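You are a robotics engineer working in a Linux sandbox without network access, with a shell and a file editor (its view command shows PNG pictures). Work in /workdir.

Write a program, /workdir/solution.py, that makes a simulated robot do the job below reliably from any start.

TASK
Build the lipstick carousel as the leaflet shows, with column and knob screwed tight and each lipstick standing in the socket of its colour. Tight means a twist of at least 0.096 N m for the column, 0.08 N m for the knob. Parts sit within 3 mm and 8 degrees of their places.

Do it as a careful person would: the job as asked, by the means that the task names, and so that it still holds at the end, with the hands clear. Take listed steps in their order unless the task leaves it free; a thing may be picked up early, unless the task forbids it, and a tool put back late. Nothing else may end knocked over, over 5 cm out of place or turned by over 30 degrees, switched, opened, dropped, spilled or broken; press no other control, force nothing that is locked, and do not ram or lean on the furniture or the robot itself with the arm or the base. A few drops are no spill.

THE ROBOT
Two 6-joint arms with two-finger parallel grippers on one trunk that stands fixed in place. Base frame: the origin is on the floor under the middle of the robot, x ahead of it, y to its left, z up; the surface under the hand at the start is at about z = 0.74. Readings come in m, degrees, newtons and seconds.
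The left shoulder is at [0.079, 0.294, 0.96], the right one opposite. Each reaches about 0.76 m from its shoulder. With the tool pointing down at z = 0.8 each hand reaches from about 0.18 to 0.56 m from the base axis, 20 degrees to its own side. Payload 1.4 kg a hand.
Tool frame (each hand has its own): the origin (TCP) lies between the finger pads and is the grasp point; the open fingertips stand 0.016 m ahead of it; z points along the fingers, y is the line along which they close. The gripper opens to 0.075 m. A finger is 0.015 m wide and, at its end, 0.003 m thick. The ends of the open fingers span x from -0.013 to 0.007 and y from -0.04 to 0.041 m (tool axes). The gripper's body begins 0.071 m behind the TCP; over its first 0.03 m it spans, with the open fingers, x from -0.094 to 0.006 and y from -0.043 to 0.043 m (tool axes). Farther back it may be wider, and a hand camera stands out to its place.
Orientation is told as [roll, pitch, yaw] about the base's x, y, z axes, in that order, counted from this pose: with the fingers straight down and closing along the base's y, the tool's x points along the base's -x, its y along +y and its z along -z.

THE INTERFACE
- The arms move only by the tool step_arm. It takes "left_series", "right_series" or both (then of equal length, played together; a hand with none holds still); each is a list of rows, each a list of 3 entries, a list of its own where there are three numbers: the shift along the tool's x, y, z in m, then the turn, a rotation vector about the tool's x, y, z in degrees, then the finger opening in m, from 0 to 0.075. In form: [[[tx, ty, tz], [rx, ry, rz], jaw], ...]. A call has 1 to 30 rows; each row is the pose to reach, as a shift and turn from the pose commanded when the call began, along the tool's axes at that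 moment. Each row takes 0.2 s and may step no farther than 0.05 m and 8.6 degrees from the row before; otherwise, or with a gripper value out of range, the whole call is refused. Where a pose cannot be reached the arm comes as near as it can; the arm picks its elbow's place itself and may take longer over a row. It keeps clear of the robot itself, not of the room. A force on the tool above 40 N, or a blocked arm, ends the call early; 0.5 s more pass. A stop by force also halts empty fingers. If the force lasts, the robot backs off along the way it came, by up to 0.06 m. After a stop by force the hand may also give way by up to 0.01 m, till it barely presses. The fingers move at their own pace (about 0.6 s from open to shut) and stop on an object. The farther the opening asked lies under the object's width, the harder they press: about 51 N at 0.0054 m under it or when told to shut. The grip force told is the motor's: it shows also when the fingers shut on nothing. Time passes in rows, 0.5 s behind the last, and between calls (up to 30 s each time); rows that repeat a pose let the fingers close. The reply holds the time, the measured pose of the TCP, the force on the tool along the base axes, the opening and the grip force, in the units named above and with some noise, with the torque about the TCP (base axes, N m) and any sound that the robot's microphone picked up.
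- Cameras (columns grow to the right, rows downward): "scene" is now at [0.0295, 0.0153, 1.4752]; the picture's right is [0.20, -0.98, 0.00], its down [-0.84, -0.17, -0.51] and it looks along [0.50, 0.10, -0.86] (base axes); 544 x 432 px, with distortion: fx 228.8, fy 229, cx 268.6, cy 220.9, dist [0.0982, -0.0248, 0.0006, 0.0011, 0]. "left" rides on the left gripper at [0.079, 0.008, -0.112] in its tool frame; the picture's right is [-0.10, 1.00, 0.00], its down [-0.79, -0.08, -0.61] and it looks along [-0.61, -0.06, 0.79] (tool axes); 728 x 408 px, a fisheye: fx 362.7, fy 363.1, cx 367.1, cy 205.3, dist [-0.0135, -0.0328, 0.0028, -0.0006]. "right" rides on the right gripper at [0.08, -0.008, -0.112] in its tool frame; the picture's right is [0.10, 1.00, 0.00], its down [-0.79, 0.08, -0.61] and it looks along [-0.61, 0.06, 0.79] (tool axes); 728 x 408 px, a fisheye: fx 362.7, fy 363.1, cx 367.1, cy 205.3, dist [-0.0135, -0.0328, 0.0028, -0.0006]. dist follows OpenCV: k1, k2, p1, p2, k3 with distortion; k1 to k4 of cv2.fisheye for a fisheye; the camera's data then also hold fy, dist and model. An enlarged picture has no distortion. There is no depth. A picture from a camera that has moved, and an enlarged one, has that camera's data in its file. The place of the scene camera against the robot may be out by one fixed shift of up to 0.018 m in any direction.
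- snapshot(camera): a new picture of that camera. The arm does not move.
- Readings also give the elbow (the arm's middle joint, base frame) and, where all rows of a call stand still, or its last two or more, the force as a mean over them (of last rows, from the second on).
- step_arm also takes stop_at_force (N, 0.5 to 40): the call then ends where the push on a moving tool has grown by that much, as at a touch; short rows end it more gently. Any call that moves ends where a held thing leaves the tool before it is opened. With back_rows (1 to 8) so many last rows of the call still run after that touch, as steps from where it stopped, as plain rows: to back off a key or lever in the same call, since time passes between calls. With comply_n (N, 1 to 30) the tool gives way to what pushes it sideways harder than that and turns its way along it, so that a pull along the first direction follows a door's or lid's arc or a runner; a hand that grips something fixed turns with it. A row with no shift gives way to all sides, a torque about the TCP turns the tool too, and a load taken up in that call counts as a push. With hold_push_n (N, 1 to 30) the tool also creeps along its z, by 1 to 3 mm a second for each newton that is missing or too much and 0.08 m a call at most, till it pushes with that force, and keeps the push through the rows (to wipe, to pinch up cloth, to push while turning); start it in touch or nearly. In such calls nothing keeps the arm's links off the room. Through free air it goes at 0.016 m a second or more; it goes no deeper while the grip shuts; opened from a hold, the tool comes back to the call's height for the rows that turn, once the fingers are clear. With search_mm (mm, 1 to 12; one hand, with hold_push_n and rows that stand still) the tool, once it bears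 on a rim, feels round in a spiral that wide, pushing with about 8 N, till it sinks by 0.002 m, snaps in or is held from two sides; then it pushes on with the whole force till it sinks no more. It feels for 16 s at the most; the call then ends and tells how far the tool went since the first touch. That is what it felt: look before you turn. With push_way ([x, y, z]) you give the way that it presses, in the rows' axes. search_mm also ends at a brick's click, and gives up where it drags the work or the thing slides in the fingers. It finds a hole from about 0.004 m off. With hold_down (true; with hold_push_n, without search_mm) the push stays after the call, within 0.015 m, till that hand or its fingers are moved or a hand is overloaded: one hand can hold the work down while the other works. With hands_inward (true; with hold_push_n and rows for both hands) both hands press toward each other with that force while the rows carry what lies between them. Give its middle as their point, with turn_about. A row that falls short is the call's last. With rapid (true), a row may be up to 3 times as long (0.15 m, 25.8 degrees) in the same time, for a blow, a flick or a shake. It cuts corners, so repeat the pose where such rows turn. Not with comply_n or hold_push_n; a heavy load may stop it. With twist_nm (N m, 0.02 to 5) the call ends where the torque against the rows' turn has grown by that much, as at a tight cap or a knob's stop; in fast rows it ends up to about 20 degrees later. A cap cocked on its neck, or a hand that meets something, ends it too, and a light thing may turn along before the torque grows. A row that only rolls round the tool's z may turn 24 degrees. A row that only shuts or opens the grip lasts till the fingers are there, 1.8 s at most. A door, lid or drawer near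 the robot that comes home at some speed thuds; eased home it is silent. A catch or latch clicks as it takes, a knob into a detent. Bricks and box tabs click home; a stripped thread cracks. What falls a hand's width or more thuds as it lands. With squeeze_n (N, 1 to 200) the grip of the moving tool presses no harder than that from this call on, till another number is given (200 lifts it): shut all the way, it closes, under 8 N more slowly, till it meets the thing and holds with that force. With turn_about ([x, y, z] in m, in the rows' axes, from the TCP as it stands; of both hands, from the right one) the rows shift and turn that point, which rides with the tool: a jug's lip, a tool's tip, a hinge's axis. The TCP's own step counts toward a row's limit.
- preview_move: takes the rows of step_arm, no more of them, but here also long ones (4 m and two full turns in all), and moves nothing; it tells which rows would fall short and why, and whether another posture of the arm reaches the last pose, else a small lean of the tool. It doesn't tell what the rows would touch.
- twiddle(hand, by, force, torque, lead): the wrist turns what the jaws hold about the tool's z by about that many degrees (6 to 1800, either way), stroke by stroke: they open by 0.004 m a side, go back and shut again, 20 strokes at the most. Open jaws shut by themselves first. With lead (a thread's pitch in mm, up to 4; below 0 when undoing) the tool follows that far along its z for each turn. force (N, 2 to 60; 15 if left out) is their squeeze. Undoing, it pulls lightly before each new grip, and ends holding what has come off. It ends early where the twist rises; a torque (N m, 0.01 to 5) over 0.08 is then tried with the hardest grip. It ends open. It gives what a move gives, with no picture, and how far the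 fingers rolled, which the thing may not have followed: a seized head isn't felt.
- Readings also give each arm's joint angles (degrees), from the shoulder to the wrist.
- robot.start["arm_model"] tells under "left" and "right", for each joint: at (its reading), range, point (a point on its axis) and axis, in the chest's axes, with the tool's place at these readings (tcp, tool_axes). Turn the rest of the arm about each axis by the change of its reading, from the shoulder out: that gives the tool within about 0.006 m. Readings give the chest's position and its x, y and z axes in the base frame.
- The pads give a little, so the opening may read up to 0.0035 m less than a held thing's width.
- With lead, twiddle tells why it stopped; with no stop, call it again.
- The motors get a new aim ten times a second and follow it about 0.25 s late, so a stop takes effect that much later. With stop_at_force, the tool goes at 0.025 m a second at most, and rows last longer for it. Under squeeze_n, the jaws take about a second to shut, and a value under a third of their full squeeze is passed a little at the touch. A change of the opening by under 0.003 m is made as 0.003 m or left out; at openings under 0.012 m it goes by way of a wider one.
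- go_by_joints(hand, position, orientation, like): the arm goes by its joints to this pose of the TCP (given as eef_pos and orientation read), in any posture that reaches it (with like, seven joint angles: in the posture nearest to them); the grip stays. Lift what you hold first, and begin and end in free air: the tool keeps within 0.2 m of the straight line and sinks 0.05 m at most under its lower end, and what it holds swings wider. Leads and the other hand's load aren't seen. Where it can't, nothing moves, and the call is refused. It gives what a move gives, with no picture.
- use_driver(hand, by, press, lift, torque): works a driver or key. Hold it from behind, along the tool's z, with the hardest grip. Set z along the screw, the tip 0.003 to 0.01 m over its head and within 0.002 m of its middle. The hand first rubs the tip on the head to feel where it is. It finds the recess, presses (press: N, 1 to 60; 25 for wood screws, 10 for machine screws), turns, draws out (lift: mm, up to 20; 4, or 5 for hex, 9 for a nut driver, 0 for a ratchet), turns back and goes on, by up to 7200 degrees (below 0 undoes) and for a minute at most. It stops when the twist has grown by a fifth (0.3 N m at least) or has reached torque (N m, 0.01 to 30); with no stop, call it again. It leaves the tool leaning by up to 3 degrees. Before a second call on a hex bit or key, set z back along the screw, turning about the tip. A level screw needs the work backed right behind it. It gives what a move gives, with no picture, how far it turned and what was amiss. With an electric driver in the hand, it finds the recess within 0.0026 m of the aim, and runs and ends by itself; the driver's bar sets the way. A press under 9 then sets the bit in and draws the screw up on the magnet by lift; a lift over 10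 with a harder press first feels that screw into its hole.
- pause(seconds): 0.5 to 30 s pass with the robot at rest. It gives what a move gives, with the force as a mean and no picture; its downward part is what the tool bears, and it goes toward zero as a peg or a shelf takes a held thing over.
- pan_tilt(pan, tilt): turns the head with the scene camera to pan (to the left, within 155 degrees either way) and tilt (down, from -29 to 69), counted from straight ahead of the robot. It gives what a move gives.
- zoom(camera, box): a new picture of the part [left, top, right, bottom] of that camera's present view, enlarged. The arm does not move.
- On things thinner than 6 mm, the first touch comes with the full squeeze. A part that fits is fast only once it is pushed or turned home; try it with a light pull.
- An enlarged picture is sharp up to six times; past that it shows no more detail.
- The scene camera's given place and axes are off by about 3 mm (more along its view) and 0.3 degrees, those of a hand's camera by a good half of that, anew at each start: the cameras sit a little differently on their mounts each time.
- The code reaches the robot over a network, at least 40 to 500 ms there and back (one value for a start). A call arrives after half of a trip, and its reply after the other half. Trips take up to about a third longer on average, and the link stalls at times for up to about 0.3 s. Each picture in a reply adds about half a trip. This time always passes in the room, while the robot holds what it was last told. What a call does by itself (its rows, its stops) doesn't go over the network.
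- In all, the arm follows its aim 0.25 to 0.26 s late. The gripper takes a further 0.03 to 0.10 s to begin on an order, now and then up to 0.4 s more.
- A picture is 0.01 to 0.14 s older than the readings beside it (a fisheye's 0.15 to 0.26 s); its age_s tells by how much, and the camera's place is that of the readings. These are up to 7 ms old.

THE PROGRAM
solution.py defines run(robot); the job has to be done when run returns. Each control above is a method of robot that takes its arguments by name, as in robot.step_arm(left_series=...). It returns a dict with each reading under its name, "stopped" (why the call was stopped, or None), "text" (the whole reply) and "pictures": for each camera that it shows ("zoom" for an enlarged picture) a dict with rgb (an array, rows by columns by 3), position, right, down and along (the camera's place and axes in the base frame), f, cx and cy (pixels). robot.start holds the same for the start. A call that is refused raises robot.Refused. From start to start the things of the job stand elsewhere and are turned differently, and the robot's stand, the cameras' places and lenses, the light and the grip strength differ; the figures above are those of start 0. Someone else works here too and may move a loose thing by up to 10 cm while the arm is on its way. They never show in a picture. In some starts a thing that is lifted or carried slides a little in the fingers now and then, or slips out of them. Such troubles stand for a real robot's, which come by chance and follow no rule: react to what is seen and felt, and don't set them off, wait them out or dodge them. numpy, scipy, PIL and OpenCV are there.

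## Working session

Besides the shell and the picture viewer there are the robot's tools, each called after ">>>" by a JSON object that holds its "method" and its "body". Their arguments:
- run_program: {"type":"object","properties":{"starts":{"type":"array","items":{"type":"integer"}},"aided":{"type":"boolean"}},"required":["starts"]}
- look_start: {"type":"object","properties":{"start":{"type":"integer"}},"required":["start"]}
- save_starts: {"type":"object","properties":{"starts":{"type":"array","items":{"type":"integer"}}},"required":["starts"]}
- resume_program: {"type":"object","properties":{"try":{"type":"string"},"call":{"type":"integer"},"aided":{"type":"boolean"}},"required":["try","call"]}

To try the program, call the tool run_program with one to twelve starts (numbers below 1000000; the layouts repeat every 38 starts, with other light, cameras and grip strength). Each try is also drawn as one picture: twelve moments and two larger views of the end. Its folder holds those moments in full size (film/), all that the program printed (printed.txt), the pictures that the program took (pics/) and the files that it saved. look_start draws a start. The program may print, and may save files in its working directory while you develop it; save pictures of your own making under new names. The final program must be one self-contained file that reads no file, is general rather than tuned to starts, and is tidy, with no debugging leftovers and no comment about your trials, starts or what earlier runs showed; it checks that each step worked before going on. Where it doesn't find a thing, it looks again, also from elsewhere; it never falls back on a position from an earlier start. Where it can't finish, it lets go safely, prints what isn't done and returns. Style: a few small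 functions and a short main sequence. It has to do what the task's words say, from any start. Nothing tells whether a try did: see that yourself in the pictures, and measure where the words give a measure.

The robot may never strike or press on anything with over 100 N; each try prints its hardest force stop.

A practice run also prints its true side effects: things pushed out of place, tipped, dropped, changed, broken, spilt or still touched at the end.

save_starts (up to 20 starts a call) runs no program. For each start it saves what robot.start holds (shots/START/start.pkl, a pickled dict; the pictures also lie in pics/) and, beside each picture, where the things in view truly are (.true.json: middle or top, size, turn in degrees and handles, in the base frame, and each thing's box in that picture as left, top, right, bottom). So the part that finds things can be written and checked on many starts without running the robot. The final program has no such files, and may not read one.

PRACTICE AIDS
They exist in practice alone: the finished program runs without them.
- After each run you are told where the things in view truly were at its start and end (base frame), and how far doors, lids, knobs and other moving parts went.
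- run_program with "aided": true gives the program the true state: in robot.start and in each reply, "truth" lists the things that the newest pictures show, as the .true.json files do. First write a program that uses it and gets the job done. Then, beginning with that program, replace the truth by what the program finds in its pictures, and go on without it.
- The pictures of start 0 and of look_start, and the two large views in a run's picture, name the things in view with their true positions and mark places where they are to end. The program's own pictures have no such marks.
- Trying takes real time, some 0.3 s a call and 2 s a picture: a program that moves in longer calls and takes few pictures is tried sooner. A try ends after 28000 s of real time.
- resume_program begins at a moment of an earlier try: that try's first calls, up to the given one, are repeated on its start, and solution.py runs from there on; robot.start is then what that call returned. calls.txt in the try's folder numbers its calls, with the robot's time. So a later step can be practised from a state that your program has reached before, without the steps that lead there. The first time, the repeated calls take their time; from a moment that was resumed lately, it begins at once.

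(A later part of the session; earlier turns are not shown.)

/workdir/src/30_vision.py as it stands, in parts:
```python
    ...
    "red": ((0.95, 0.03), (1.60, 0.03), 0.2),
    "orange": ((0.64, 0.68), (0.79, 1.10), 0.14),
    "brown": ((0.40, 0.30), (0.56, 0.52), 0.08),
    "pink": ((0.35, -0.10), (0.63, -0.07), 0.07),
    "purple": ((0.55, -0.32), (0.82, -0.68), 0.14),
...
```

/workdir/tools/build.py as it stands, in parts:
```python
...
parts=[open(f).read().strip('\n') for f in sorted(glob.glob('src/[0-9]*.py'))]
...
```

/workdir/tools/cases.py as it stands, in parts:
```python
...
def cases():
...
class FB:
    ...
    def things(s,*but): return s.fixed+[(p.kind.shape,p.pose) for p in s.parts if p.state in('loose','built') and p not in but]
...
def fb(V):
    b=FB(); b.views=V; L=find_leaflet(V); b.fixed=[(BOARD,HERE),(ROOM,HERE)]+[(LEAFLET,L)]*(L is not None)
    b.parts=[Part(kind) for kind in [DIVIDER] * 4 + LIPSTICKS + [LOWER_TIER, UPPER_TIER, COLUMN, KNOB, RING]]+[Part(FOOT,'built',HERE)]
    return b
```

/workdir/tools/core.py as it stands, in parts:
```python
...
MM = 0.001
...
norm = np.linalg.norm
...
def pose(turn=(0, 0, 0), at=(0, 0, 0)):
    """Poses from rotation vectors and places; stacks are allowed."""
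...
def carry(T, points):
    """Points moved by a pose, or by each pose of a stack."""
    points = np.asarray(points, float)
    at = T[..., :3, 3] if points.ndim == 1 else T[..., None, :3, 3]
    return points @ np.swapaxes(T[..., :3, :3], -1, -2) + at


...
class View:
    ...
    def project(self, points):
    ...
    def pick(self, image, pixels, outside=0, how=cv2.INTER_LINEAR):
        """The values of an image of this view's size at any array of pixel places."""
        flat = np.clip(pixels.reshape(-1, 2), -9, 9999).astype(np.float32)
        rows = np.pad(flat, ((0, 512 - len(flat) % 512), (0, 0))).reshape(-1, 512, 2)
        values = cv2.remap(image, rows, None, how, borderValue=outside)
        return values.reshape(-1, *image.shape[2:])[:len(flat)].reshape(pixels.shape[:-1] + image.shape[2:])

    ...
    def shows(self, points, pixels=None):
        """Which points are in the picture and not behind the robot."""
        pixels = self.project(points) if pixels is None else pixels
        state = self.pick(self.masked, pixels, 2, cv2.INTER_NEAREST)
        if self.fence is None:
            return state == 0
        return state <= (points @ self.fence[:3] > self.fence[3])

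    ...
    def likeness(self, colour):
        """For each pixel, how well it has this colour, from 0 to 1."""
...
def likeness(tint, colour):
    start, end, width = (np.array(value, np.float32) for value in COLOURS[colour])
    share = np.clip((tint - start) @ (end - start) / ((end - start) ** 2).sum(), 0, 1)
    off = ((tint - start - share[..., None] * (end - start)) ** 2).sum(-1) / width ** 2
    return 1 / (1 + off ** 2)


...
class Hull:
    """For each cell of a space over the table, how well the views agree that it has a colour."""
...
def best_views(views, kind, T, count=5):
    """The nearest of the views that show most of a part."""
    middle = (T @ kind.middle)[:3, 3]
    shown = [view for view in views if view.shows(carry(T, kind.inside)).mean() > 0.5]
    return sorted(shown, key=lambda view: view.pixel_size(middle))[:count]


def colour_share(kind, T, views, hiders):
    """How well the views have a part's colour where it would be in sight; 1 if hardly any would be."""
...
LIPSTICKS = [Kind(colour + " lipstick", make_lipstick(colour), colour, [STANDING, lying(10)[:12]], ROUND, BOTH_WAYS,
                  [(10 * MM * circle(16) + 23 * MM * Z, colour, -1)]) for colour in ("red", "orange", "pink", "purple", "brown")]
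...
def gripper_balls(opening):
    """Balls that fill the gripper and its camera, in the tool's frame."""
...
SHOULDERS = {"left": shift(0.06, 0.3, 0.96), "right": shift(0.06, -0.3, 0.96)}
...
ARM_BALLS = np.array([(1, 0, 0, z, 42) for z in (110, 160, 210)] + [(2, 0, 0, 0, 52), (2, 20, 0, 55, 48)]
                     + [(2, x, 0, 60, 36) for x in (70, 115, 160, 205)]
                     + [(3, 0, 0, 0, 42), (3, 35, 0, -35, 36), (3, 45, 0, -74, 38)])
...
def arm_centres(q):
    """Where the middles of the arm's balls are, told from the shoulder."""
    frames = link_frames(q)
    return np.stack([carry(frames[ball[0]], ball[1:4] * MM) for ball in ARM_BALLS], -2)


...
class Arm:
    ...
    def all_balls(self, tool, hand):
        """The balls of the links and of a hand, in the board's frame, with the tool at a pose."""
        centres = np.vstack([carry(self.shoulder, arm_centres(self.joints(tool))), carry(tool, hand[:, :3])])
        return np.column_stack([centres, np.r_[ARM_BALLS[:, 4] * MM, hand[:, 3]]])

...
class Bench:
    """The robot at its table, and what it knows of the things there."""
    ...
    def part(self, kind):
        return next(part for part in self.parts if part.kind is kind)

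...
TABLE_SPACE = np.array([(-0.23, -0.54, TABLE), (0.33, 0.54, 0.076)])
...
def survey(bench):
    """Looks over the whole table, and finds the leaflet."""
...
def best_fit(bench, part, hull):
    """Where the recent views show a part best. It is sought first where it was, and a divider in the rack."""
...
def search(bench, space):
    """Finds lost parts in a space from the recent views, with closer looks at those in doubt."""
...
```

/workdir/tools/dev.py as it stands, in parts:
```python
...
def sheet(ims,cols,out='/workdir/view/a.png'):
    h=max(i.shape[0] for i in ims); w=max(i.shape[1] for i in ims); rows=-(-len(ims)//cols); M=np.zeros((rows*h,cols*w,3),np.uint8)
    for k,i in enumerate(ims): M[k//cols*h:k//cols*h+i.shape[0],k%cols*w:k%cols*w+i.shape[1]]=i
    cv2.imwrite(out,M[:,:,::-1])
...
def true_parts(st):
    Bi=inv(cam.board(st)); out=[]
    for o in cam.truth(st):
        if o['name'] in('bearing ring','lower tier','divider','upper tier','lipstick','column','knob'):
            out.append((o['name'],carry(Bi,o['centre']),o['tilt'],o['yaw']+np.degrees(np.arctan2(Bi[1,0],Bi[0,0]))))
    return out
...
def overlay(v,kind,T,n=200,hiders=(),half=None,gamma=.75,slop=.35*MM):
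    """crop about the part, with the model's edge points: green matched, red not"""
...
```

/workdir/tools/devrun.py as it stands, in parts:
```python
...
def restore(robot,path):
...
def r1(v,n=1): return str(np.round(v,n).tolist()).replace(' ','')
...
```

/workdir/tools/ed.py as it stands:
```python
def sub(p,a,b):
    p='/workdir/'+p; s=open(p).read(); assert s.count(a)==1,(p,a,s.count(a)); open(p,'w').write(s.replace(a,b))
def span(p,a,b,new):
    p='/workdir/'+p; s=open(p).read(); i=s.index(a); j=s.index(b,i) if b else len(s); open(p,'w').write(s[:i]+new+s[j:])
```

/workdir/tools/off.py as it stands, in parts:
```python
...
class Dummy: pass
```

```bash
cd /workdir; cat tools/cases.py tools/t_search.py tools/t_s2.py tools/off.py tools/xinj.py tools/xall.py tools/build.py; ls runs | tail -20; df -h . | tail -1
```

```text
# survey cases: (start, views, leaflet, [(kind name, true-ish pose)])
from off import *
import dev,glob,core
def cases():
    out=[]
    for st in dev.SURVEYED:
        V=[View.__new__(View) for v in range(0)]; V=[v for v in dev.survey(st)['views'] if v.located]
        for v in V: v.maps={}
        out.append((st,V))
    for r,c in (('025_start1',32),('025_start0',32),('025_start2',32),('025_start3',32),('028_start6',46),('033_start6',46),('033_start7',45),('035_start4',46),('035_start4',87),('035_start5',46),('035_start8',47),('035_start8',89)):
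        out.append((int(r.split('start')[1]),restore(Dummy(),f'/workdir/runs/{r}/cp_s{c}.pkl').views))
    return out
class FB:
    arms=[]; looks=0
    def things(s,*but): return s.fixed+[(p.kind.shape,p.pose) for p in s.parts if p.state in('loose','built') and p not in but]
    hiders=things
    def look_at(s,*a): s.looks+=1
    parts_that_are=Bench.parts_that_are
def fb(V):
    b=FB(); b.views=V; L=find_leaflet(V); b.fixed=[(BOARD,HERE),(ROOM,HERE)]+[(LEAFLET,L)]*(L is not None)
    b.parts=[Part(kind) for kind in [DIVIDER] * 4 + LIPSTICKS + [LOWER_TIER, UPPER_TIER, COLUMN, KNOB, RING]]+[Part(FOOT,'built',HERE)]
    return b
from dev import *
import core
class FB:
    arms=[]
    def things(s,*but): return s.fixed+[(p.kind.shape,p.pose) for p in s.parts if p.state in('loose','built') and p not in but]
    def look_at(s,*a): s.looks+=1
    parts_that_are=Bench.parts_that_are
for st in ([int(a) for a in sys.argv[1:]] or SURVEYED):
    t=time.process_time(); b=FB(); b.looks=0; b.views=[v for v in survey(st)['views'] if v.located]; tp=true_parts(st)
    b.fixed=[(BOARD,HERE),(ROOM,HERE),(LEAFLET,find_leaflet(b.views))]
    b.parts=[Part(kind) for kind in [DIVIDER] * 4 + LIPSTICKS + [LOWER_TIER, UPPER_TIER, COLUMN, KNOB, RING]]+[Part(FOOT,'built',HERE)]
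    search(b,TABLE_SPACE); s=''
    for p in b.parts[:-1]:
        if p.state=='lost': s+=f' {p.kind.name} lost;'; continue
        n,tc,tt,ty=min([q for q in tp if q[0] in p.kind.name],key=lambda q:norm(q[1]-p.middle)); e=norm(tc-p.middle)/MM; tl=np.degrees(np.arccos(p.pose[2,2]))
        if e>2.5 or abs(tl-tt)>4: s+=f' {p.kind.name} {e:.1f} {tl:.0f}/{tt};'
    print(st,s,'looks',b.looks,'cpu %.0f'%(time.process_time()-t),flush=True)
from off import *
import core,time
for path in sys.argv[1:]:
    b=restore(Dummy(),'/workdir/runs/'+path); t=time.time()
    class NoLook(Exception): pass
    def la(*a): print('   wants look'); return None
    b.look_at=la
    for p in b.parts:
        if p.kind is DIVIDER and p.state=='loose' : p.state='lost'
    lost=b.parts_that_are('lost')
    print(path,len(b.views),[(p.kind.name,p.pose is not None and r1(p.middle/MM,0)) for p in lost])
    Bi=inv(b.TB); print('  truth',[(r1(carry(Bi,o['centre'])/MM,0),o['tilt']) for o in b.robot.seen if o['name'] in('divider','lower tier')])
    search(b,TABLE_SPACE)
    for p in lost: print('  ',p.kind.name,p.state,r1(p.middle/MM,0),180-tilt(p.pose),p.flat)
    print('  t',time.time()-t)
# offline access to checkpoints
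import os,sys
sys.path.insert(0,'/workdir/tools')
from core import *
os.makedirs('/tmp/w',exist_ok=True); os.chdir('/tmp/w')
exec(open('/workdir/tools/devrun.py').read())
class Dummy: pass
PLAN={4:dict(slips=[('divider',2)],slide=.3),
      5:dict(slips=[('lipstick',2),('upper',1)],moved=[('column',1)]),
      8:dict(slips=[('knob',1),('ring',1)],slide=.3,moved=[('lipstick',3)])}
def run(robot):
    n=start_number(robot); b=Bench(Spy(robot)); log('start',n,PLAN.get(n)); inject(b,seed=n or 0,**PLAN.get(n,{})); carry_on(b)
def run(robot):
    carry_on(Bench(Spy(robot)))
import glob,sys,os
os.chdir('/workdir')
parts=[open(f).read().strip('\n') for f in sorted(glob.glob('src/[0-9]*.py'))]
code='\n\n\n'.join(parts)+'\n'
open('tools/core.py','w').write(code)
compile(code,'core.py','exec')
if len(sys.argv)>1:
    if sys.argv[1]=='final': open('solution.py','w').write(code)
    else: open('solution.py','w').write(code+'\n\n'+open('tools/devrun.py').read()+'\n'+open(sys.argv[1]).read())
print(len(code.splitlines()),'lines')
025_start0
025_start1
025_start2
025_start3
026_start3
027_start3
028_start4
028_start5
028_start6
028_start7
029_start5
030_start5
031_start5
032_start5
033_start6
033_start7
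034_start7
035_start4
035_start5
035_start8
/dev/vda        252G  5.0G   77G   7% /
```

```bash
cd /workdir; cat tools/dev.py | head -120; cat tools/t_hand.py; cat tools/sum.py
```

```text
import sys; sys.path.insert(0,'/workdir/tools')
import pickle, json, time, glob
from core import *
import core
import cam
np.set_printoptions(linewidth=200,suppress=True,precision=2)
R0=np.diag([-1.,1,-1])
def readpose(r,h):
    T=pose(at=r[h+'_eef_pos']); T[:3,:3]=Rotation.from_euler('xyz',r[h+'_orientation'],degrees=True).as_matrix()@R0; return T
def draw(view,things,sc=1,im=None,hiders=(),col=(0,255,0),gamma=0.7):
    if im is None:
        im=cv2.resize((255*(view.rgb/255.)**gamma).astype(np.uint8),None,fx=sc,fy=sc,interpolation=cv2.INTER_CUBIC)
    for shape,T in things:
        f=Fit.__new__(Fit); f.shape=shape; f.pose=T
        P=f.edges_in(view,hiders)[0]
        for u in view.project(carry(T,P)): cv2.circle(im,tuple(np.round(((u+0.5)*sc-0.5)*16).astype(int).tolist()),12,col,-1,cv2.LINE_AA,4)
    return im
def sheet(ims,cols,out='/workdir/view/a.png'):
    h=max(i.shape[0] for i in ims); w=max(i.shape[1] for i in ims); rows=-(-len(ims)//cols); M=np.zeros((rows*h,cols*w,3),np.uint8)
    for k,i in enumerate(ims): M[k//cols*h:k//cols*h+i.shape[0],k%cols*w:k%cols*w+i.shape[1]]=i
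    cv2.imwrite(out,M[:,:,::-1])
def section(view,c,half,z0,z1,k=10,axis=Z,step=5):
    c=np.array(c,float)*MM; u=unit(np.cross(axis,view.place[:3,3]-c))
    zs=np.arange(z1,z0,-1/k); rs=np.arange(-half,half,1/k)
    P=c+rs[None,:,None]*MM*u+zs[:,None,None]*MM*axis
    im=view.pick(view.rgb,view.project(P),how=cv2.INTER_CUBIC).astype(np.float32); im=(255*np.clip(im/np.percentile(im,99.5),0,1)**0.8).astype(np.uint8)
    for z in range(int(np.ceil(z0/step)*step),int(z1),step):
        r=min(int(round((z1-z)*k)),len(zs)-1); im[r,::5]=(0,255,255); cv2.putText(im,str(z),(0,r),0,0.4,(0,255,255))
    for x in range(int(np.ceil(-half/step)*step),int(half),step):
        q=int(round((x+half)*k)); im[::5,q]=(0,255,255); cv2.putText(im,str(x),(q,10),0,0.35,(0,255,255))
    return im
def calibrate(make,p0,groups,prior,rounds=4,reach=4,sig=2.0,hiders=lambda g:()):
    """groups: list of (views, pose); each group's pose is free within prior. Fits the parameters."""
    from scipy.optimize import least_squares
    names=list(p0); p=np.array([p0[k] for k in names],float); start=p.copy(); mk=lambda p: make(**dict(zip(names,p)))
    poses=[g[1] for g in groups]
    for it in range(rounds):
        H=np.eye(len(p))/sig**2; b=(start-p)/sig**2; sh=mk(p); alts=[mk(p+1e-3*e) for e in np.eye(len(p))]; res=[]; shares=[]
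        for gi,g in enumerate(groups):
            f=Fit(sh,g[1],prior,g[0],hiders(g),(2 if it else 4)*MM,poses[gi]); poses[gi]=T=f.pose; shares.append(f.share)
            if f.share<0.25: continue
            A=[];B=[];m=[]
            for v in g[0]:
                eye=carry(inv(T),v.place[:3,3]); size=v.pixel_size(T[:3,3]); pitch=np.clip(5*size,1.2*MM,4*MM)
                P,al,out,col=sh.edges(eye,pitch); keep=v.shows(carry(T,P))
                keep[keep]=in_sight(v.place[:3,3],carry(T,(P+0.5*MM*out)[keep]),[(sh,T),*hiders(g)])
                if keep.sum()<3: continue
                noise=np.hypot(0.3,0.12*MM/size); R=T[:3,:3].T; W=carry(T,P[keep])
                n,found,ok=find_edges(v,W,al[keep]@R,out[keep]@R,col[keep],max(reach*(1.5 if it==0 else 1),1.2*MM/size)); u=v.project(W); ms=((found-u)*n).sum(1)
                Jp=[]
                for a in alts:
                    P2=a.edges(eye,pitch)[0]
                    Jp.append(((v.project(carry(T,P2[keep]))-u)*n).sum(1)/1e-3 if len(P2)==len(P) else 0*ms)
                sl=np.stack([((v.project(W+1e-5*e)-u)*n).sum(1)/1e-5 for e in (X,Y,Z)],1); Jt=np.hstack([np.cross(W-T[:3,3],sl),sl])
                sk=noise*(4 if it<rounds/2 else 1.5); w=ok/np.sqrt(1+(ms/sk)**2)/sk/2
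                A.append(np.array(Jp).T*w[:,None]); B.append(Jt*w[:,None]); m.append(ms*w); res+=list(np.abs(ms[ok])*size/MM)
            if not A: continue
            A=np.vstack(A);B=np.vstack(B);m=np.concatenate(m); C=inv(B.T@B+inv(prior)); bt=B.T@m-inv(prior)@gap(g[1],T)
            H+=A.T@A-A.T@B@C@B.T@A; b+=A.T@m-A.T@B@C@bt
        p=p+np.linalg.solve(H,b)
    print('median miss mm',np.median(res).round(3),'share',np.percentile(shares,[10,50,90]),{k:(round(float(v),2),round(float(s),2)) for k,v,s in zip(names,p,np.sqrt(np.diag(inv(H))))})
    return mk(p),poses
def asview(d):
    v=View.__new__(View); v.__dict__.update(d)
    if v.lens.get('model')=='fisheye': cv2.circle(v.masked,(int(v.lens['cx']),int(v.lens['cy'])),int(v.lens['f']*1.48),2,int(v.lens['f']))
    return v
def survey(st):
    L=pickle.load(open(sorted(glob.glob(f'/workdir/runs/*_start{st}/survey.pkl'))[-1],'rb'))
    L['views']=[asview(d) for d in L['views']]; L['scenes']=[asview(d) for d in L['scenes']]
    return L
SURVEYED=[0,2,3,4,5,7,8,9,10,11,12,13,16]
def true_parts(st):
    Bi=inv(cam.board(st)); out=[]
    for o in cam.truth(st):
        if o['name'] in('bearing ring','lower tier','divider','upper tier','lipstick','column','knob'):
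            out.append((o['name'],carry(Bi,o['centre']),o['tilt'],o['yaw']+np.degrees(np.arctan2(Bi[1,0],Bi[0,0]))))
    return out
def crop(v,c,half=0.045,n=120):
    e=v.place[:3,3]; F=frame(c-e,c,v.place[:3,0]); g=np.linspace(-half,half,n)
    P=carry(F,np.stack([*np.meshgrid(g,g),np.zeros((n,n))],-1).reshape(-1,3)).reshape(n,n,3)
    return v.pick(v.rgb,v.project(P),how=cv2.INTER_CUBIC)
KINDS={k.name:k for k in [RING,LOWER_TIER,UPPER_TIER,DIVIDER,COLUMN,KNOB]+LIPSTICKS}
def overlay(v,kind,T,n=200,hiders=(),half=None,gamma=.75,slop=.35*MM):
    """crop about the part, with the model's edge points: green matched, red not"""
    c=(T@kind.middle)[:3,3]; half=half or 0.6*norm(kind.shape.high-kind.shape.low)*(.8 if 'tier' in kind.name else 1)
    u=v.project(c[None])[0]; r=half/v.pixel_size(c); k=n/(2*r)
    M=np.array([[k,0,n/2-k*u[0]],[0,k,n/2-k*u[1]]]); im=cv2.warpAffine(v.rgb,M,(n,n),flags=cv2.INTER_CUBIC); im=(255*np.clip(im/max(np.percentile(im,99.5),1),0,1)**gamma).astype(np.uint8)
    f=Fit.__new__(Fit); f.shape=kind.shape; f.pose=T; f.slop=slop; E=f.edges_in(v,hiders)
    if len(E[0]):
        _,P,nrm,found,noise,_=f.match(v,*E,0); good=P[np.abs(((found-v.project(carry(T,P)))*nrm).sum(1))<2.2*noise]
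        for Q,col in((E[0],(255,0,0)),(good,(0,255,0))):
            for p in v.project(carry(T,Q)): cv2.circle(im,tuple(np.round((M@[*p,1])*16).astype(int).tolist()),12,col,-1,cv2.LINE_AA,4)
    return im
from off import *
import time
b=restore(Dummy(),sys.argv[1] if len(sys.argv)>1 else '/workdir/runs/028_start6/cp_113.pkl')
print([(p.kind.name[:5],p.state) for p in b.parts])
g=passing_grips(); print(len(g),'passing grips'); 
for t in g[:7]: print(r1(t['tool'][:3,3]/MM),'z',r1(t['tool'][:3,2],2),'x',r1(t['tool'][:3,0],2))
d=b.parts[0]; seat=seat_for(b,d)
rng=np.random.default_rng(1)
for k in range(8):
    while 1:
        x,y=rng.uniform(-.16,.1),rng.uniform(-.35,.35)
        if abs(beyond_board(x,y))<.04: continue
        T=shift(x,y,0 if beyond_board(x,y)<0 else TABLE)@spin(Z,rng.uniform(0,7))@DIVIDER.postures[1][0]
        if room_for(DIVIDER.skin+[0,0,0,0],shift(z=.002)@T,b.things(d))>.0015 and clearance(carry(T,[[0,0,.03]])+.02*Z,b.things(d)[2:],.1)>.045: break
    d.pose=T; d.flat=True; t=time.time()
    m=best_move(b,d,seat); t1=time.time()
    h=best_handover(b,d,seat)
    print(r1(d.middle/MM,0),'direct',m and round(m.merit,1),'hand',h and [(x.arm.side,round(x.merit,1),x.grip['width'],r1(x.grip['tool'][:3,3]/MM,0),tilt(x.start@x.grip['tool']),tilt(x.goal@x.grip['tool'])) for x in h],f'{t1-t:.1f} {time.time()-t1:.1f}')
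# compact anomalies of runs: sum.py prefix...
import sys,glob,re,ast
for pre in sys.argv[1:]:
  for d in sorted(glob.glob(f'/workdir/runs/{pre}*')):
    try: L=open(d+'/log.txt').read().splitlines()
    except OSError: continue
    print('==',d.split('/')[-1],L[-1][:40] if L else '', '|', sum(l.startswith(' take') for l in L),'takes', open(d+'/printed.txt').read().strip()[-150:])
    step=''; shown=None; take=''
    for l in L:
        if l.startswith('##'): step=' '.join(l.split()[1:-2]); continue
        if l.startswith(' take'): take=l
        odd=l.startswith(' !!') or 'TRUTH' in l or 'creep' in l or 'enter False' in l or 'pinch' in l or 'firm no' in l or (l.startswith('   dabs') and l.split()[1].count(',')>2) or 'Error' in l or 'made room' in l or ('stopped' in l and 'torque' not in l) or (l.startswith(' found') and step)
        m=re.search(r'(grip|part) .*? ([\d.]+)/(\d+).*\((\[.*\]), ([\d.]+), (\d+)\)',l)
        if m:
            e=ast.literal_eval(m[4]); m=[m[0],m[1],m[2],m[3],m[4],m[5],m[6]]; odd|=max(map(abs,e))>2.9 or abs(float(m[5])-int(m[6]))%180>3.5 and abs(abs(float(m[5])-int(m[6]))-180)>3.5 or (float(m[2])<.45 and int(m[3])>20)
        if 'carousel False' in l and not re.search(r'/\d\d? ',l): odd=True
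        if odd:
            if shown!=step: print(' #',step); shown=step
            print(re.sub(r'\.0\b','',l.replace('UNLOCATED','U').replace(', ',','))[:170])
```

```bash
cd /workdir; export PYTHONPATH=$PYTHONPATH:/workdir/tools OMP_NUM_THREADS=1
python - <<'E'
from ed import *
sub('src/30_vision.py','"pink": ((0.35, -0.10), (0.63, -0.07), 0.07)','"pink": ((0.38, -0.07), (0.62, -0.03), 0.10)')
sub('src/30_vision.py','"orange": ((0.64, 0.68), (0.79, 1.10), 0.14)','"orange": ((0.62, 0.70), (0.74, 1.10), 0.16)')
E
python tools/build.py
cat > tools/t_cases.py <<'E'
from cases import *
import time
k0=int(sys.argv[1]) if len(sys.argv)>1 else 0; kk=int(sys.argv[2]) if len(sys.argv)>2 else 1
for st,V in cases()[k0::kk]:
    t=time.process_time(); b=fb(V); tp=dev.true_parts(st); search(b,TABLE_SPACE); s=''
    for p in b.parts[:-1]:
        if p.state!='loose': s+=f' {p.kind.name} lost;'; continue
        n,tc,tt,ty=min([q for q in tp if q[0] in p.kind.name],key=lambda q:norm(q[1]-p.middle)); e=norm(tc-p.middle)/MM; tl=np.degrees(np.arccos(p.pose[2,2]))
        if e>2.5 or abs(tl-tt)>6: s+=f' {p.kind.name} {e:.1f} {tl:.0f}/{tt};'
    print(st,len(V),s,'looks',b.looks,'cpu %.0f'%(time.process_time()-t),flush=True)
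E
(timeout 560 python tools/t_cases.py 0 2 > /tmp/c0.txt 2>&1 &  timeout 560 python tools/t_cases.py 1 2 > /tmp/c1.txt 2>&1; wait); cat /tmp/c0.txt /tmp/c1.txt
```

```text
2286 lines
0 14  pink lipstick lost; looks 3 cpu 38
3 14  looks 0 cpu 25
5 14  looks 0 cpu 15
8 14  looks 0 cpu 23
10 14  looks 0 cpu 16
12 14  looks 0 cpu 16
16 14  looks 3 cpu 35
0 10  looks 0 cpu 15
3 10  looks 0 cpu 22
2 14  looks 0 cpu 12
4 14  looks 0 cpu 17
7 10  divider lost; lower tier lost; looks 6 cpu 79
9 14  looks 0 cpu 12
11 14  looks 3 cpu 27
13 14  knob lost; looks 3 cpu 33
1 10  looks 1 cpu 16
2 10  looks 0 cpu 21
6 10  looks 0 cpu 10
7 9  red lipstick lost; pink lipstick lost; purple lipstick lost; column lost; looks 12 cpu 61
4 10  upper tier lost; looks 0 cpu 29
8 10  pink lipstick lost; looks 3 cpu 19
```

```bash
cd /workdir; free -m | head -2; export PYTHONPATH=$PYTHONPATH:/workdir/tools OMP_NUM_THREADS=1
cat > /tmp/p.py <<'E'
from cases import *
ims=[]
for st,V in ((0,[v for v in dev.survey(0)['views'] if v.located]),(8,restore(Dummy(),'/workdir/runs/035_start8/cp_s47.pkl').views),(4,restore(Dummy(),'/workdir/runs/035_start4/cp_s46.pkl').views)):
    for v in V: v.maps={}
    b=fb(V); search(b,TABLE_SPACE)
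    kind=LIPSTICKS[2]; p=Bench.part(b,kind); p.state='lost'
    hull=Hull(V,*TABLE_SPACE,b.things()); f=best_fit(b,p,hull)
    vs=best_views(V,kind,f.pose)
    print(st,r1((f.pose@kind.middle)[:3,3]/MM),'share',f.share,'col',colour_share(kind,f.pose,vs,b.things()),'sure',f.sure,f.flat,len(vs),[(r1(q[1]/MM,0),q[2]) for q in dev.true_parts(st) if q[0]=='lipstick'])
    for v in vs[:4]:
        ims.append(dev.overlay(v,kind,f.pose,220,b.things()))
        P=carry(f.pose,kind.inside); P=P[v.shows(P)]; v.likeness('pink'); t=v.pick(v.maps['tint'],v.project(P)); print('   ',np.percentile(t,[20,50,80],axis=0).T.round(2).tolist(),v.cast,v.pick(v.rgb,v.project(P)).mean(0))
dev.sheet(ims,4)
E
python /tmp/p.py
```

```text
               total        used        free      shared  buff/cache   available
Mem:            3984         333        3671          13         201        3650
0 [-80.8,-279.1,36.4] share 0.8404255319148937 col 0.6571955 sure False True 3 [('[-53.0,-96.0,36.0]', 0), ('[141.0,114.0,-2.0]', 90), ('[-81.0,-278.0,36.0]', 0), ('[-18.0,201.0,36.0]', 0), ('[146.0,-156.0,-2.0]', 90)]
    [[0.51, 0.63, 0.67], [-0.08, -0.04, 0.07]] [0.05 0.08] [62.65 31.07 28.41]
    [[0.4, 0.53, 0.58], [-0.14, -0.11, 0.08]] [0.05 0.08] [85.24 47.84 46.92]
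    [[0.38, 0.51, 0.56], [-0.1, -0.08, -0.01]] [0.05 0.05] [138.38  79.99  79.66]
8 [-117.8,-282.0,31.8] share 1.0 col 0.6881035 sure False False 1 [('[138.0,-32.0,-2.0]', 90), ('[-16.0,-89.0,36.0]', 0), ('[-124.0,-277.0,24.0]', 0), ('[140.0,-168.0,-2.0]', 90), ('[42.0,-164.0,36.0]', 0)]
    [[0.44, 0.45, 0.46], [-0.15, -0.15, -0.13]] [0.01 0.03] [174.85 108.5  121.08]
4 [-134.4,-220.4,25.7] share 0.13924050632911392 col 0.5915977 sure False False 2 [('[-36.0,-102.0,36.0]', 0), ('[-158.0,17.0,-2.0]', 90), ('[-150.0,-206.0,24.0]', 0), ('[136.0,93.0,7.0]', 74), ('[133.0,-65.0,16.0]', 56)]
    [[0.5, 0.51, 0.52], [-0.05, -0.04, -0.03]] [0.   0.01] [132.54  77.9   80.28]
    [[0.24, 0.28, 0.52], [-0.0, 0.31, 0.41]] [-0.02 -0.01] [136.85  97.7   76.04]
```

View /workdir/view/a.png

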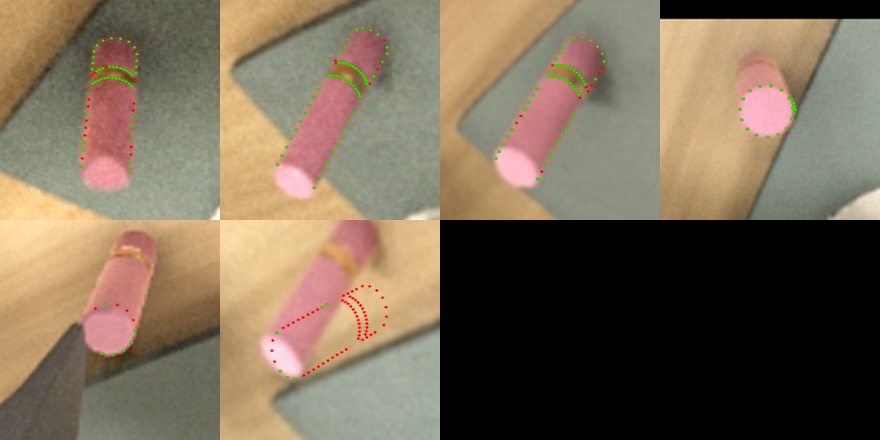

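```bash
cd /workdir; grep -n SHORT runs/035_start5/log.txt | cut -c1-230 | awk 'NR<=4 || NR%12==0'; grep -c SHORT runs/03[2-5]*/log.txt; sed -n 1,60p runs/035_start5/log.txt | grep -v SHORT | cut -c1-200 | head -50
```

```text
9:   SHORT 69 0, 0.0, 71.7, 57.2, 91.9, -42.4] right_elbow: [0.206, -0.136, 1.133] right hand out of reach, approached as far as the arm can: row 5 (row 5: the arm would meet
29:   SHORT 152 9, 0.0, 66.6, 69.2, 94.1, -55.9] left_elbow: [0.2059, 0.1451, 1.1402] left hand out of reach, approached as far as the arm can: row 2 (row 2: the arm would meet
30:   SHORT 153 9, 0.0, 66.6, 69.2, 94.1, -55.9] left_elbow: [0.2059, 0.1451, 1.1402] left hand out of reach, approached as far as the arm can: row 1 (row 1: the arm would meet
31:   SHORT 154 47.2, 0.0, 66.5, 69.4, 94.4, -55.8] left_elbow: [0.2059, 0.144, 1.14] left hand out of reach, approached as far as the arm can: row 1 (row 1: the arm would meet
39:   SHORT 162 .0, 0.0, 65.0, 71.2, 94.9, -55.8] left_elbow: [0.2059, 0.145, 1.1401] left hand out of reach, approached as far as the arm can: row 1 (row 1: the arm would meet
54:   SHORT 181 .6, 0.0, 65.7, 70.2, 94.6, -56.1] left_elbow: [0.2072, 0.1439, 1.138] left hand out of reach, approached as far as the arm can: row 1 (row 1: the arm would meet
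66:   SHORT 193 7.9, 0.0, 63.2, 72.9, 95.2, -55.6] left_elbow: [0.208, 0.1429, 1.137] left hand out of reach, approached as far as the arm can: row 1 (row 1: the arm would meet
82:   SHORT 213 0, 0.0, 64.3, 71.7, 94.5, -56.1] left_elbow: [0.2082, 0.1429, 1.1372] left hand out of reach, approached as far as the arm can: row 1 (row 1: the arm would meet
94:   SHORT 225 8, 0.0, 62.7, 73.8, 95.3, -55.6] left_elbow: [0.2071, 0.1421, 1.1368] left hand out of reach, approached as far as the arm can: row 1 (row 1: the arm would meet
109:   SHORT 244 .8, 0.0, 64.0, 72.4, 95.2, -56.1] left_elbow: [0.2072, 0.143, 1.1372] left hand out of reach, approached as far as the arm can: row 1 (row 1: the arm would meet
124:   SHORT 263 .3, 0.0, 65.7, 70.3, 94.0, -56.9] left_elbow: [0.207, 0.1449, 1.1389] left hand out of reach, approached as far as the arm can: row 1 (row 1: the arm would meet
136:   SHORT 275 7.6, 0.0, 62.7, 73.7, 94.8, -56.1] left_elbow: [0.207, 0.143, 1.1379] left hand out of reach, approached as far as the arm can: row 1 (row 1: the arm would meet
runs/032_start5/log.txt:0
runs/033_start6/log.txt:0
runs/033_start7/log.txt:0
runs/034_start7/log.txt:0
runs/035_start4/log.txt:0
runs/035_start5/log.txt:102
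runs/035_start8/log.txt:0
start 5 {'slips': [('lipstick', 2), ('upper', 1)], 'moved': [('column', 1)]}
## 0 make_room upper tier call 15 t 40
 found call 46 [('divide', 'l', '[48.0,88.0,30.0]', 0, 1), ('divide', 'l', '[48.0,118.0,30.0]', 0, 1), ('divide', 'l', '[48.0,148.0,30.0]', 0, 1), ('divide', 'l', '[48.0,178.0,30.0]', 0, 1), ('red li'
## 1 build_in bearing ring call 46 t 98
 take bearing ring right call 46 merit -0.7 w 48 at [0.0,0.0,19.0] tilts 2 2 from [-17.0,112.0,0.0] to [0.0,0.0,16.0] 0
   part 51 [-0.0,-0.0,-0.0,0.3,0.1,-0.0] 1.00 r ([0.3, 0.1, 0.1], 0.1, 0)
   grip 62 [1.1,-0.2,-0.0,0.2,0.3,-0.1] 0.51/78 lr ([0.3, -0.6, -0.2], 1.2, 0)
   dabs [7.7] [-0.1,1.0,0.0]
   let go [0.4,-0.4,0.0,0.1,-0.5,30.3] [-0.0,0.0,0.0]
   part 76 [-0.6,-1.1,-0.0,0.4,-0.3,-0.5] 0.74 lr ([0.3, 0.7, -0.7], 1.2, 0)
## 2 build_in lower tier call 76 t 168
 take lower tier left call 76 merit -0.0 w 28 at [-0.0,-0.0,30.0] tilts 4 4 from [31.0,315.0,0.0] to [0.0,-0.0,24.0] 0
   part 80 [-0.0,-0.0,-0.1,-0.3,-0.1,0.0] 0.89 l ([-0.4, -0.4, 0.2], 0.0, 0)
   grip 91 [0.6,0.3,0.4,-0.4,-0.6,-0.1] 0.81/752 rl ([-0.3, -0.4, -0.0], 0.7, 1)
   dabs [7.7] [-0.9,-0.3,0.0]
   let go [0.6,-0.1,-0.0,0.5,-0.1,0.4] [-2.0,2.0,1.0]
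   part 105 [0.3,-0.0,-0.3,0.5,-0.1,0.2] 0.84 rl ([-0.4, -0.3, -0.1], 0.3, 0)
## 3 build_in divider call 105 t 227
 take divider left call 105 merit -0.0 w 3 at [-1.0,0.0,54.0] tilts 0 0 from [48.0,88.0,0.0] to [-44.0,8.0,29.0] 0
   part 110 [0.0,-0.0,-0.2,0.3,0.1,-0.0] 0.82 l ([0.2, 0.0, -0.0], 0.2, 0)
   grip 120 [0.1,-0.1,-0.2,0.6,-0.0,0.1] 0.93/141 rl ([0.6, 0.7, -0.5], 0.3, 0)
   dabs [7.2] [-0.1,-0.5,0.0]
   let go [-0.5,-0.3,-0.0,0.1,0.6,0.9] [-0.0,-0.0,0.0]
   part 137 [0.0,-0.4,0.0,0.1,0.3,0.3] 0.90 rl ([0.2, 0.8, 0.3], 0.4, 0)
 take divider left call 137 merit -0.0 w 3 at [-1.0,0.0,54.0] tilts 0 0 from [48.0,118.0,0.0] to [9.0,45.0,29.0] 0
   part 141 [0.0,-0.0,0.3,0.1,-0.3,-0.0] 0.86 l ([0.0, -0.5, 0.0], 0.2, 0)
   grip 151 [-0.2,-0.0,-0.3,0.0,-0.3,0.5] 0.87/130 rl ([-0.7, -0.4, 0.6], 0.5, 0)
   dabs [-13.7,-15.8,-18.1,-20.6,-22.6,-24.6,-26.7,-27.3,-29.9] [0.0,0.0,0.0]
   enter False [0.1,8.1,-0.6,-2.5,0.4,43.9] [-1.0,1.0,-0.0]
   grip 178 [-0.2,-0.3,0.5,0.3,-0.4,0.0] 0.89/131 rl ([-0.6, -0.4, 0.6], 0.7, 1)
```

```bash
cd /workdir; export PYTHONPATH=$PYTHONPATH:/workdir/tools OMP_NUM_THREADS=1; grep -n "^ *15[1-3]" runs/035_start5/calls.txt | cut -c1-300; ls runs/035_start5/cp_v* | tr '\n' ' ' | sed 's/runs.035_start5.//g'; echo
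cat > /tmp/p.py <<'E'
from off import *
import glob
for run in ('035_start5','033_start6','033_start7','035_start4'):
  for f in sorted(glob.glob(f'/workdir/runs/{run}/cp_v*.pkl'),key=lambda f:int(f.split('cp_v')[1][:-4])):
    b=restore(Dummy(),f)
    if len(b.views)<2 or not any(a.part for a in b.arms): continue
    l,r=b.arms
    def balls(a,read):
        if not read: return a.all_balls(a.tool,gripper_balls(max(a.width,a.opening)))
        S=SHOULDERS[a.side]; h=gripper_balls(max(a.width,a.opening))
        return np.column_stack([np.vstack([carry(S,arm_centres(a.q)),carry(S@a.read,h[:,:3])]),np.r_[ARM_BALLS[:,4]*MM,h[:,3]]])
    s=''
    for read in (0,1):
        A,Bb=balls(l,read),balls(r,read); D=cdist(A[:,:3],Bb[:,:3])-A[:,3:]-Bb[:,3]; i,j=np.unravel_index(D.argmin(),D.shape)
        nm=lambda i,A:(f'L{i}' if i<len(ARM_BALLS) else f'H{len(A)-i}')
        s+=f' {D.min()/MM:.0f} {nm(i,A)} {nm(j,Bb)} |'
    if D.min()<.07: print(run,f.split('/')[-1],[a.side for a in b.arms if a.part],s)
E
python /tmp/p.py
```

```text
151:151 315.2 s snapshot
152:152 316.6 s step_arm
153:153 317.4 s step_arm
cp_v105.pkl cp_v110.pkl cp_v120.pkl cp_v137.pkl cp_v141.pkl cp_v151.pkl cp_v178.pkl cp_v206.pkl cp_v233.pkl cp_v260.pkl cp_v289.pkl cp_v307.pkl cp_v310.pkl cp_v322.pkl cp_v339.pkl cp_v343.pkl cp_v353.pkl cp_v370.pkl cp_v374.pkl cp_v384.pkl cp_v401.pkl cp_v411.pkl cp_v416.pkl cp_v419.pkl cp_v427.pkl cp_v434.pkl cp_v438.pkl cp_v451.pkl cp_v468.pkl cp_v51.pkl cp_v528.pkl cp_v552.pkl cp_v563.pkl cp_v579.pkl cp_v583.pkl cp_v593.pkl cp_v608.pkl cp_v62.pkl cp_v711.pkl cp_v723.pkl cp_v737.pkl cp_v741.pkl cp_v76.pkl cp_v80.pkl cp_v834.pkl cp_v841.pkl cp_v848.pkl cp_v851.pkl cp_v862.pkl cp_v886.pkl cp_v890.pkl cp_v897.pkl cp_v900.pkl cp_v907.pkl cp_v91.pkl cp_v911.pkl cp_v922.pkl cp_v936.pkl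 cp_v940.pkl cp_v951.pkl cp_v969.pkl cp_v995.pkl 
035_start5 cp_v62.pkl ['right']  66 L11 L4 | 60 L11 L4 |
035_start5 cp_v151.pkl ['left']  70 L3 L11 | 65 L3 L11 |
035_start5 cp_v178.pkl ['left']  66 L3 L11 | 62 L3 L11 |
035_start5 cp_v206.pkl ['left']  67 L3 L11 | 63 L3 L11 |
035_start5 cp_v233.pkl ['left']  68 L3 L11 | 64 L3 L11 |
035_start5 cp_v260.pkl ['left']  64 L3 L11 | 61 L3 L11 |
035_start5 cp_v322.pkl ['left']  68 L3 L11 | 64 L3 L11 |
035_start5 cp_v353.pkl ['left']  61 L3 L11 | 59 L3 L11 |
035_start5 cp_v451.pkl ['right']  53 H10 H33 | 37 H10 H33 |
035_start5 cp_v563.pkl ['right']  51 H9 L11 | 36 H9 L11 |
035_start5 cp_v593.pkl ['right']  51 H9 L11 | 35 H9 L11 |
035_start5 cp_v723.pkl ['right']  73 H35 L11 | 65 H35 L11 |
035_start5 cp_v862.pkl ['right']  52 H59 H33 | 42 H59 H33 |
035_start5 cp_v922.pkl ['left']  54 H37 H58 | 64 H37 H58 |
033_start6 cp_v100.pkl ['left']  62 H1 H59 | 50 H1 H59 |
033_start6 cp_v233.pkl ['left']  58 L3 L11 | 63 L6 L11 |
033_start6 cp_v438.pkl ['left']  50 H37 H59 | 41 H37 H59 |
033_start6 cp_v595.pkl ['right']  49 H59 H33 | 53 H89 H33 |
033_start6 cp_v624.pkl ['right']  54 H10 H33 | 64 H59 H33 |
033_start6 cp_v656.pkl ['right']  49 H58 H33 | 56 H58 H33 |
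033_start6 cp_v683.pkl ['right']  47 H58 H33 | 53 H58 H33 |
033_start6 cp_v714.pkl ['left']  47 H37 H35 | 44 H37 H35 |
033_start6 cp_v745.pkl ['right']  54 H59 H33 | 57 H59 H33 |
033_start7 cp_v168.pkl ['right']  49 H58 H33 | 41 H48 H33 |
033_start7 cp_v270.pkl ['right']  49 H10 L11 | 55 H10 L11 |
033_start7 cp_v383.pkl ['right']  61 H9 L11 | 53 H58 H33 |
033_start7 cp_v413.pkl ['right']  74 H10 L9 | 66 H10 L9 |
033_start7 cp_v443.pkl ['right']  72 H35 L9 | 66 H10 L9 |
033_start7 cp_v564.pkl ['right']  56 H9 L11 | 53 H58 H28 |
033_start7 cp_v594.pkl ['right']  63 H49 L11 | 66 H59 H33 |
033_start7 cp_v625.pkl ['right']  54 H58 H28 | 44 H9 H28 |
033_start7 cp_v654.pkl ['right']  81 H9 H1 | 64 H9 H1 |
033_start7 cp_v704.pkl ['right']  59 H59 H33 | 49 H10 H33 |
035_start4 cp_v126.pkl ['left']  65 H1 H59 | 66 H1 H59 |
035_start4 cp_v211.pkl ['left']  52 H1 H9 | 55 H1 H58 |
035_start4 cp_v301.pkl ['left']  46 H37 H58 | 46 H10 H89 |
035_start4 cp_v329.pkl ['left']  48 H35 H59 | 46 H10 H89 |
```

```bash
cd /workdir; grep -ho "would meet[^)]*)" -r runs/*/printed.txt runs/*/log.txt runs/*/calls.txt 2>/dev/null | sort | uniq -c | sort -rn | head; cat runs/031_start5/log.txt | cut -c1-260 | head -30; sed -n 60,140p runs/035_start5/log.txt | grep -v SHORT | cut -c1-200 | head -40
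```

```text
lags [0.1,-0.0,0.0,0.8,1.4,0.1] q [-1.0,-25.0,23.0,-18.0,0.0,-0.0] [-0.2,0.1,0.2,0.5,0.3,-0.0] q [-1.0,-27.0,22.0,-18.0,0.0,1.0]
[-0.0,15.9,-0.1,-65.0,0.1,14.7] q [-1.0,-27.0,23.0,-2.0,-0.0,1.0] | None | ['right hand out of reach, approached as far as the arm can', "right joints allow a turn about the tool's z of"] clock: 844.6 / left_eef_pos: [0.2517, 0.2962, 1.0286] / left_orientation
[-0.0,15.9,-0.1,-65.0,0.1,14.7] q [-1.0,-27.0,23.0,-2.0,-0.0,1.0] | None | ["right joints allow a turn about the tool's z of"] clock: 845.5 / left_eef_pos: [0.2517, 0.2962, 1.0286] / left_orientation: [0.3, -20.4, -1.5] / left_force: [0.1, 0.7, 0.3] / left_mea
[0.1,15.6,0.0,-61.1,0.7,-22.1] q [-1.0,-27.0,23.0,-34.0,-0.0,2.0] | None | ["right joints allow a turn about the tool's z of"] clock: 848.5 / left_eef_pos: [0.2517, 0.2962, 1.0286] / left_orientation: [0.3, -20.4, -1.5] / left_force: [0.1, 0.2, -0.6] / left_to
[0.1,15.6,0.0,-61.1,0.7,-22.0] q [-1.0,-27.0,23.0,-34.0,-0.0,2.0] | None | ["right joints allow a turn about the tool's z of"] clock: 849.6 / left_eef_pos: [0.2517, 0.2962, 1.0286] / left_orientation: [0.3, -20.4, -1.5] / left_force: [-0.2, -0.6, 0.2] / left_m
ok [1.0,1.0,2.0,3.0,5.0,8.0,10.0,13.0,14.0,14.0,15.0,15.0,16.0,17.0,17.0,18.0,19.0,19.0,19.0,20.0,21.0,21.0,22.0,22.0,23.0,24.0,24.0,26.0,26.0,27.0,28.0,28.0,29.0,30.0,30.0,30.0,30.0,30.0,31.0,31.0,32.0,32.0,32.0,33.0,33.0,33.0,34.0,34.0,34.0,34.0,34.0,35.0,35
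way [21.0,23.0]
no [1.0,2.0,2.0,2.0,5.0,7.0,7.0,9.0,9.0,11.0,12.0,13.0,15.0,20.0,25.0]
   dabs [-13.0,-15.5,-18.2,-20.3,-21.3,-22.3,-25.1,-24.6,-25.8] [0.0,0.0,0.0]
   enter False [0.1,8.5,0.1,-3.9,-0.8,39.9] [0.0,-1.0,1.0]
   creep call 203 2 [-0.1,-0.1,-0.1,0.5,-0.4,0.4]
   grip 206 [0.4,-0.4,0.1,0.4,0.6,-0.2] 0.90/127 rl ([-0.2, -0.0, -0.2], 1.1, 1)
   dabs [-14.1,-16.0,-18.8,-20.3,-23.3,-22.7,-23.8,-25.2,-25.8] [0.0,0.0,0.0]
   enter False [0.1,9.3,-0.2,-4.6,-1.1,40.1] [-5.0,5.0,0.0]
   grip 233 [-0.4,0.2,0.1,-0.2,-0.4,0.0] 0.90/128 rl ([-0.2, -0.9, -0.2], 0.1, 1)
   dabs [-14.3,-16.4,-17.4,-19.3,-20.5,-22.5,-23.7,-25.4,-25.6] [0.0,0.0,0.0]
   enter False [-0.1,9.1,0.1,-5.6,-0.3,39.8] [1.0,-1.0,-0.0]
   grip 260 [-0.0,-0.2,0.3,0.3,-0.1,0.0] 0.86/131 rl ([0.2, -1.0, 0.4], 0.5, 1)
```

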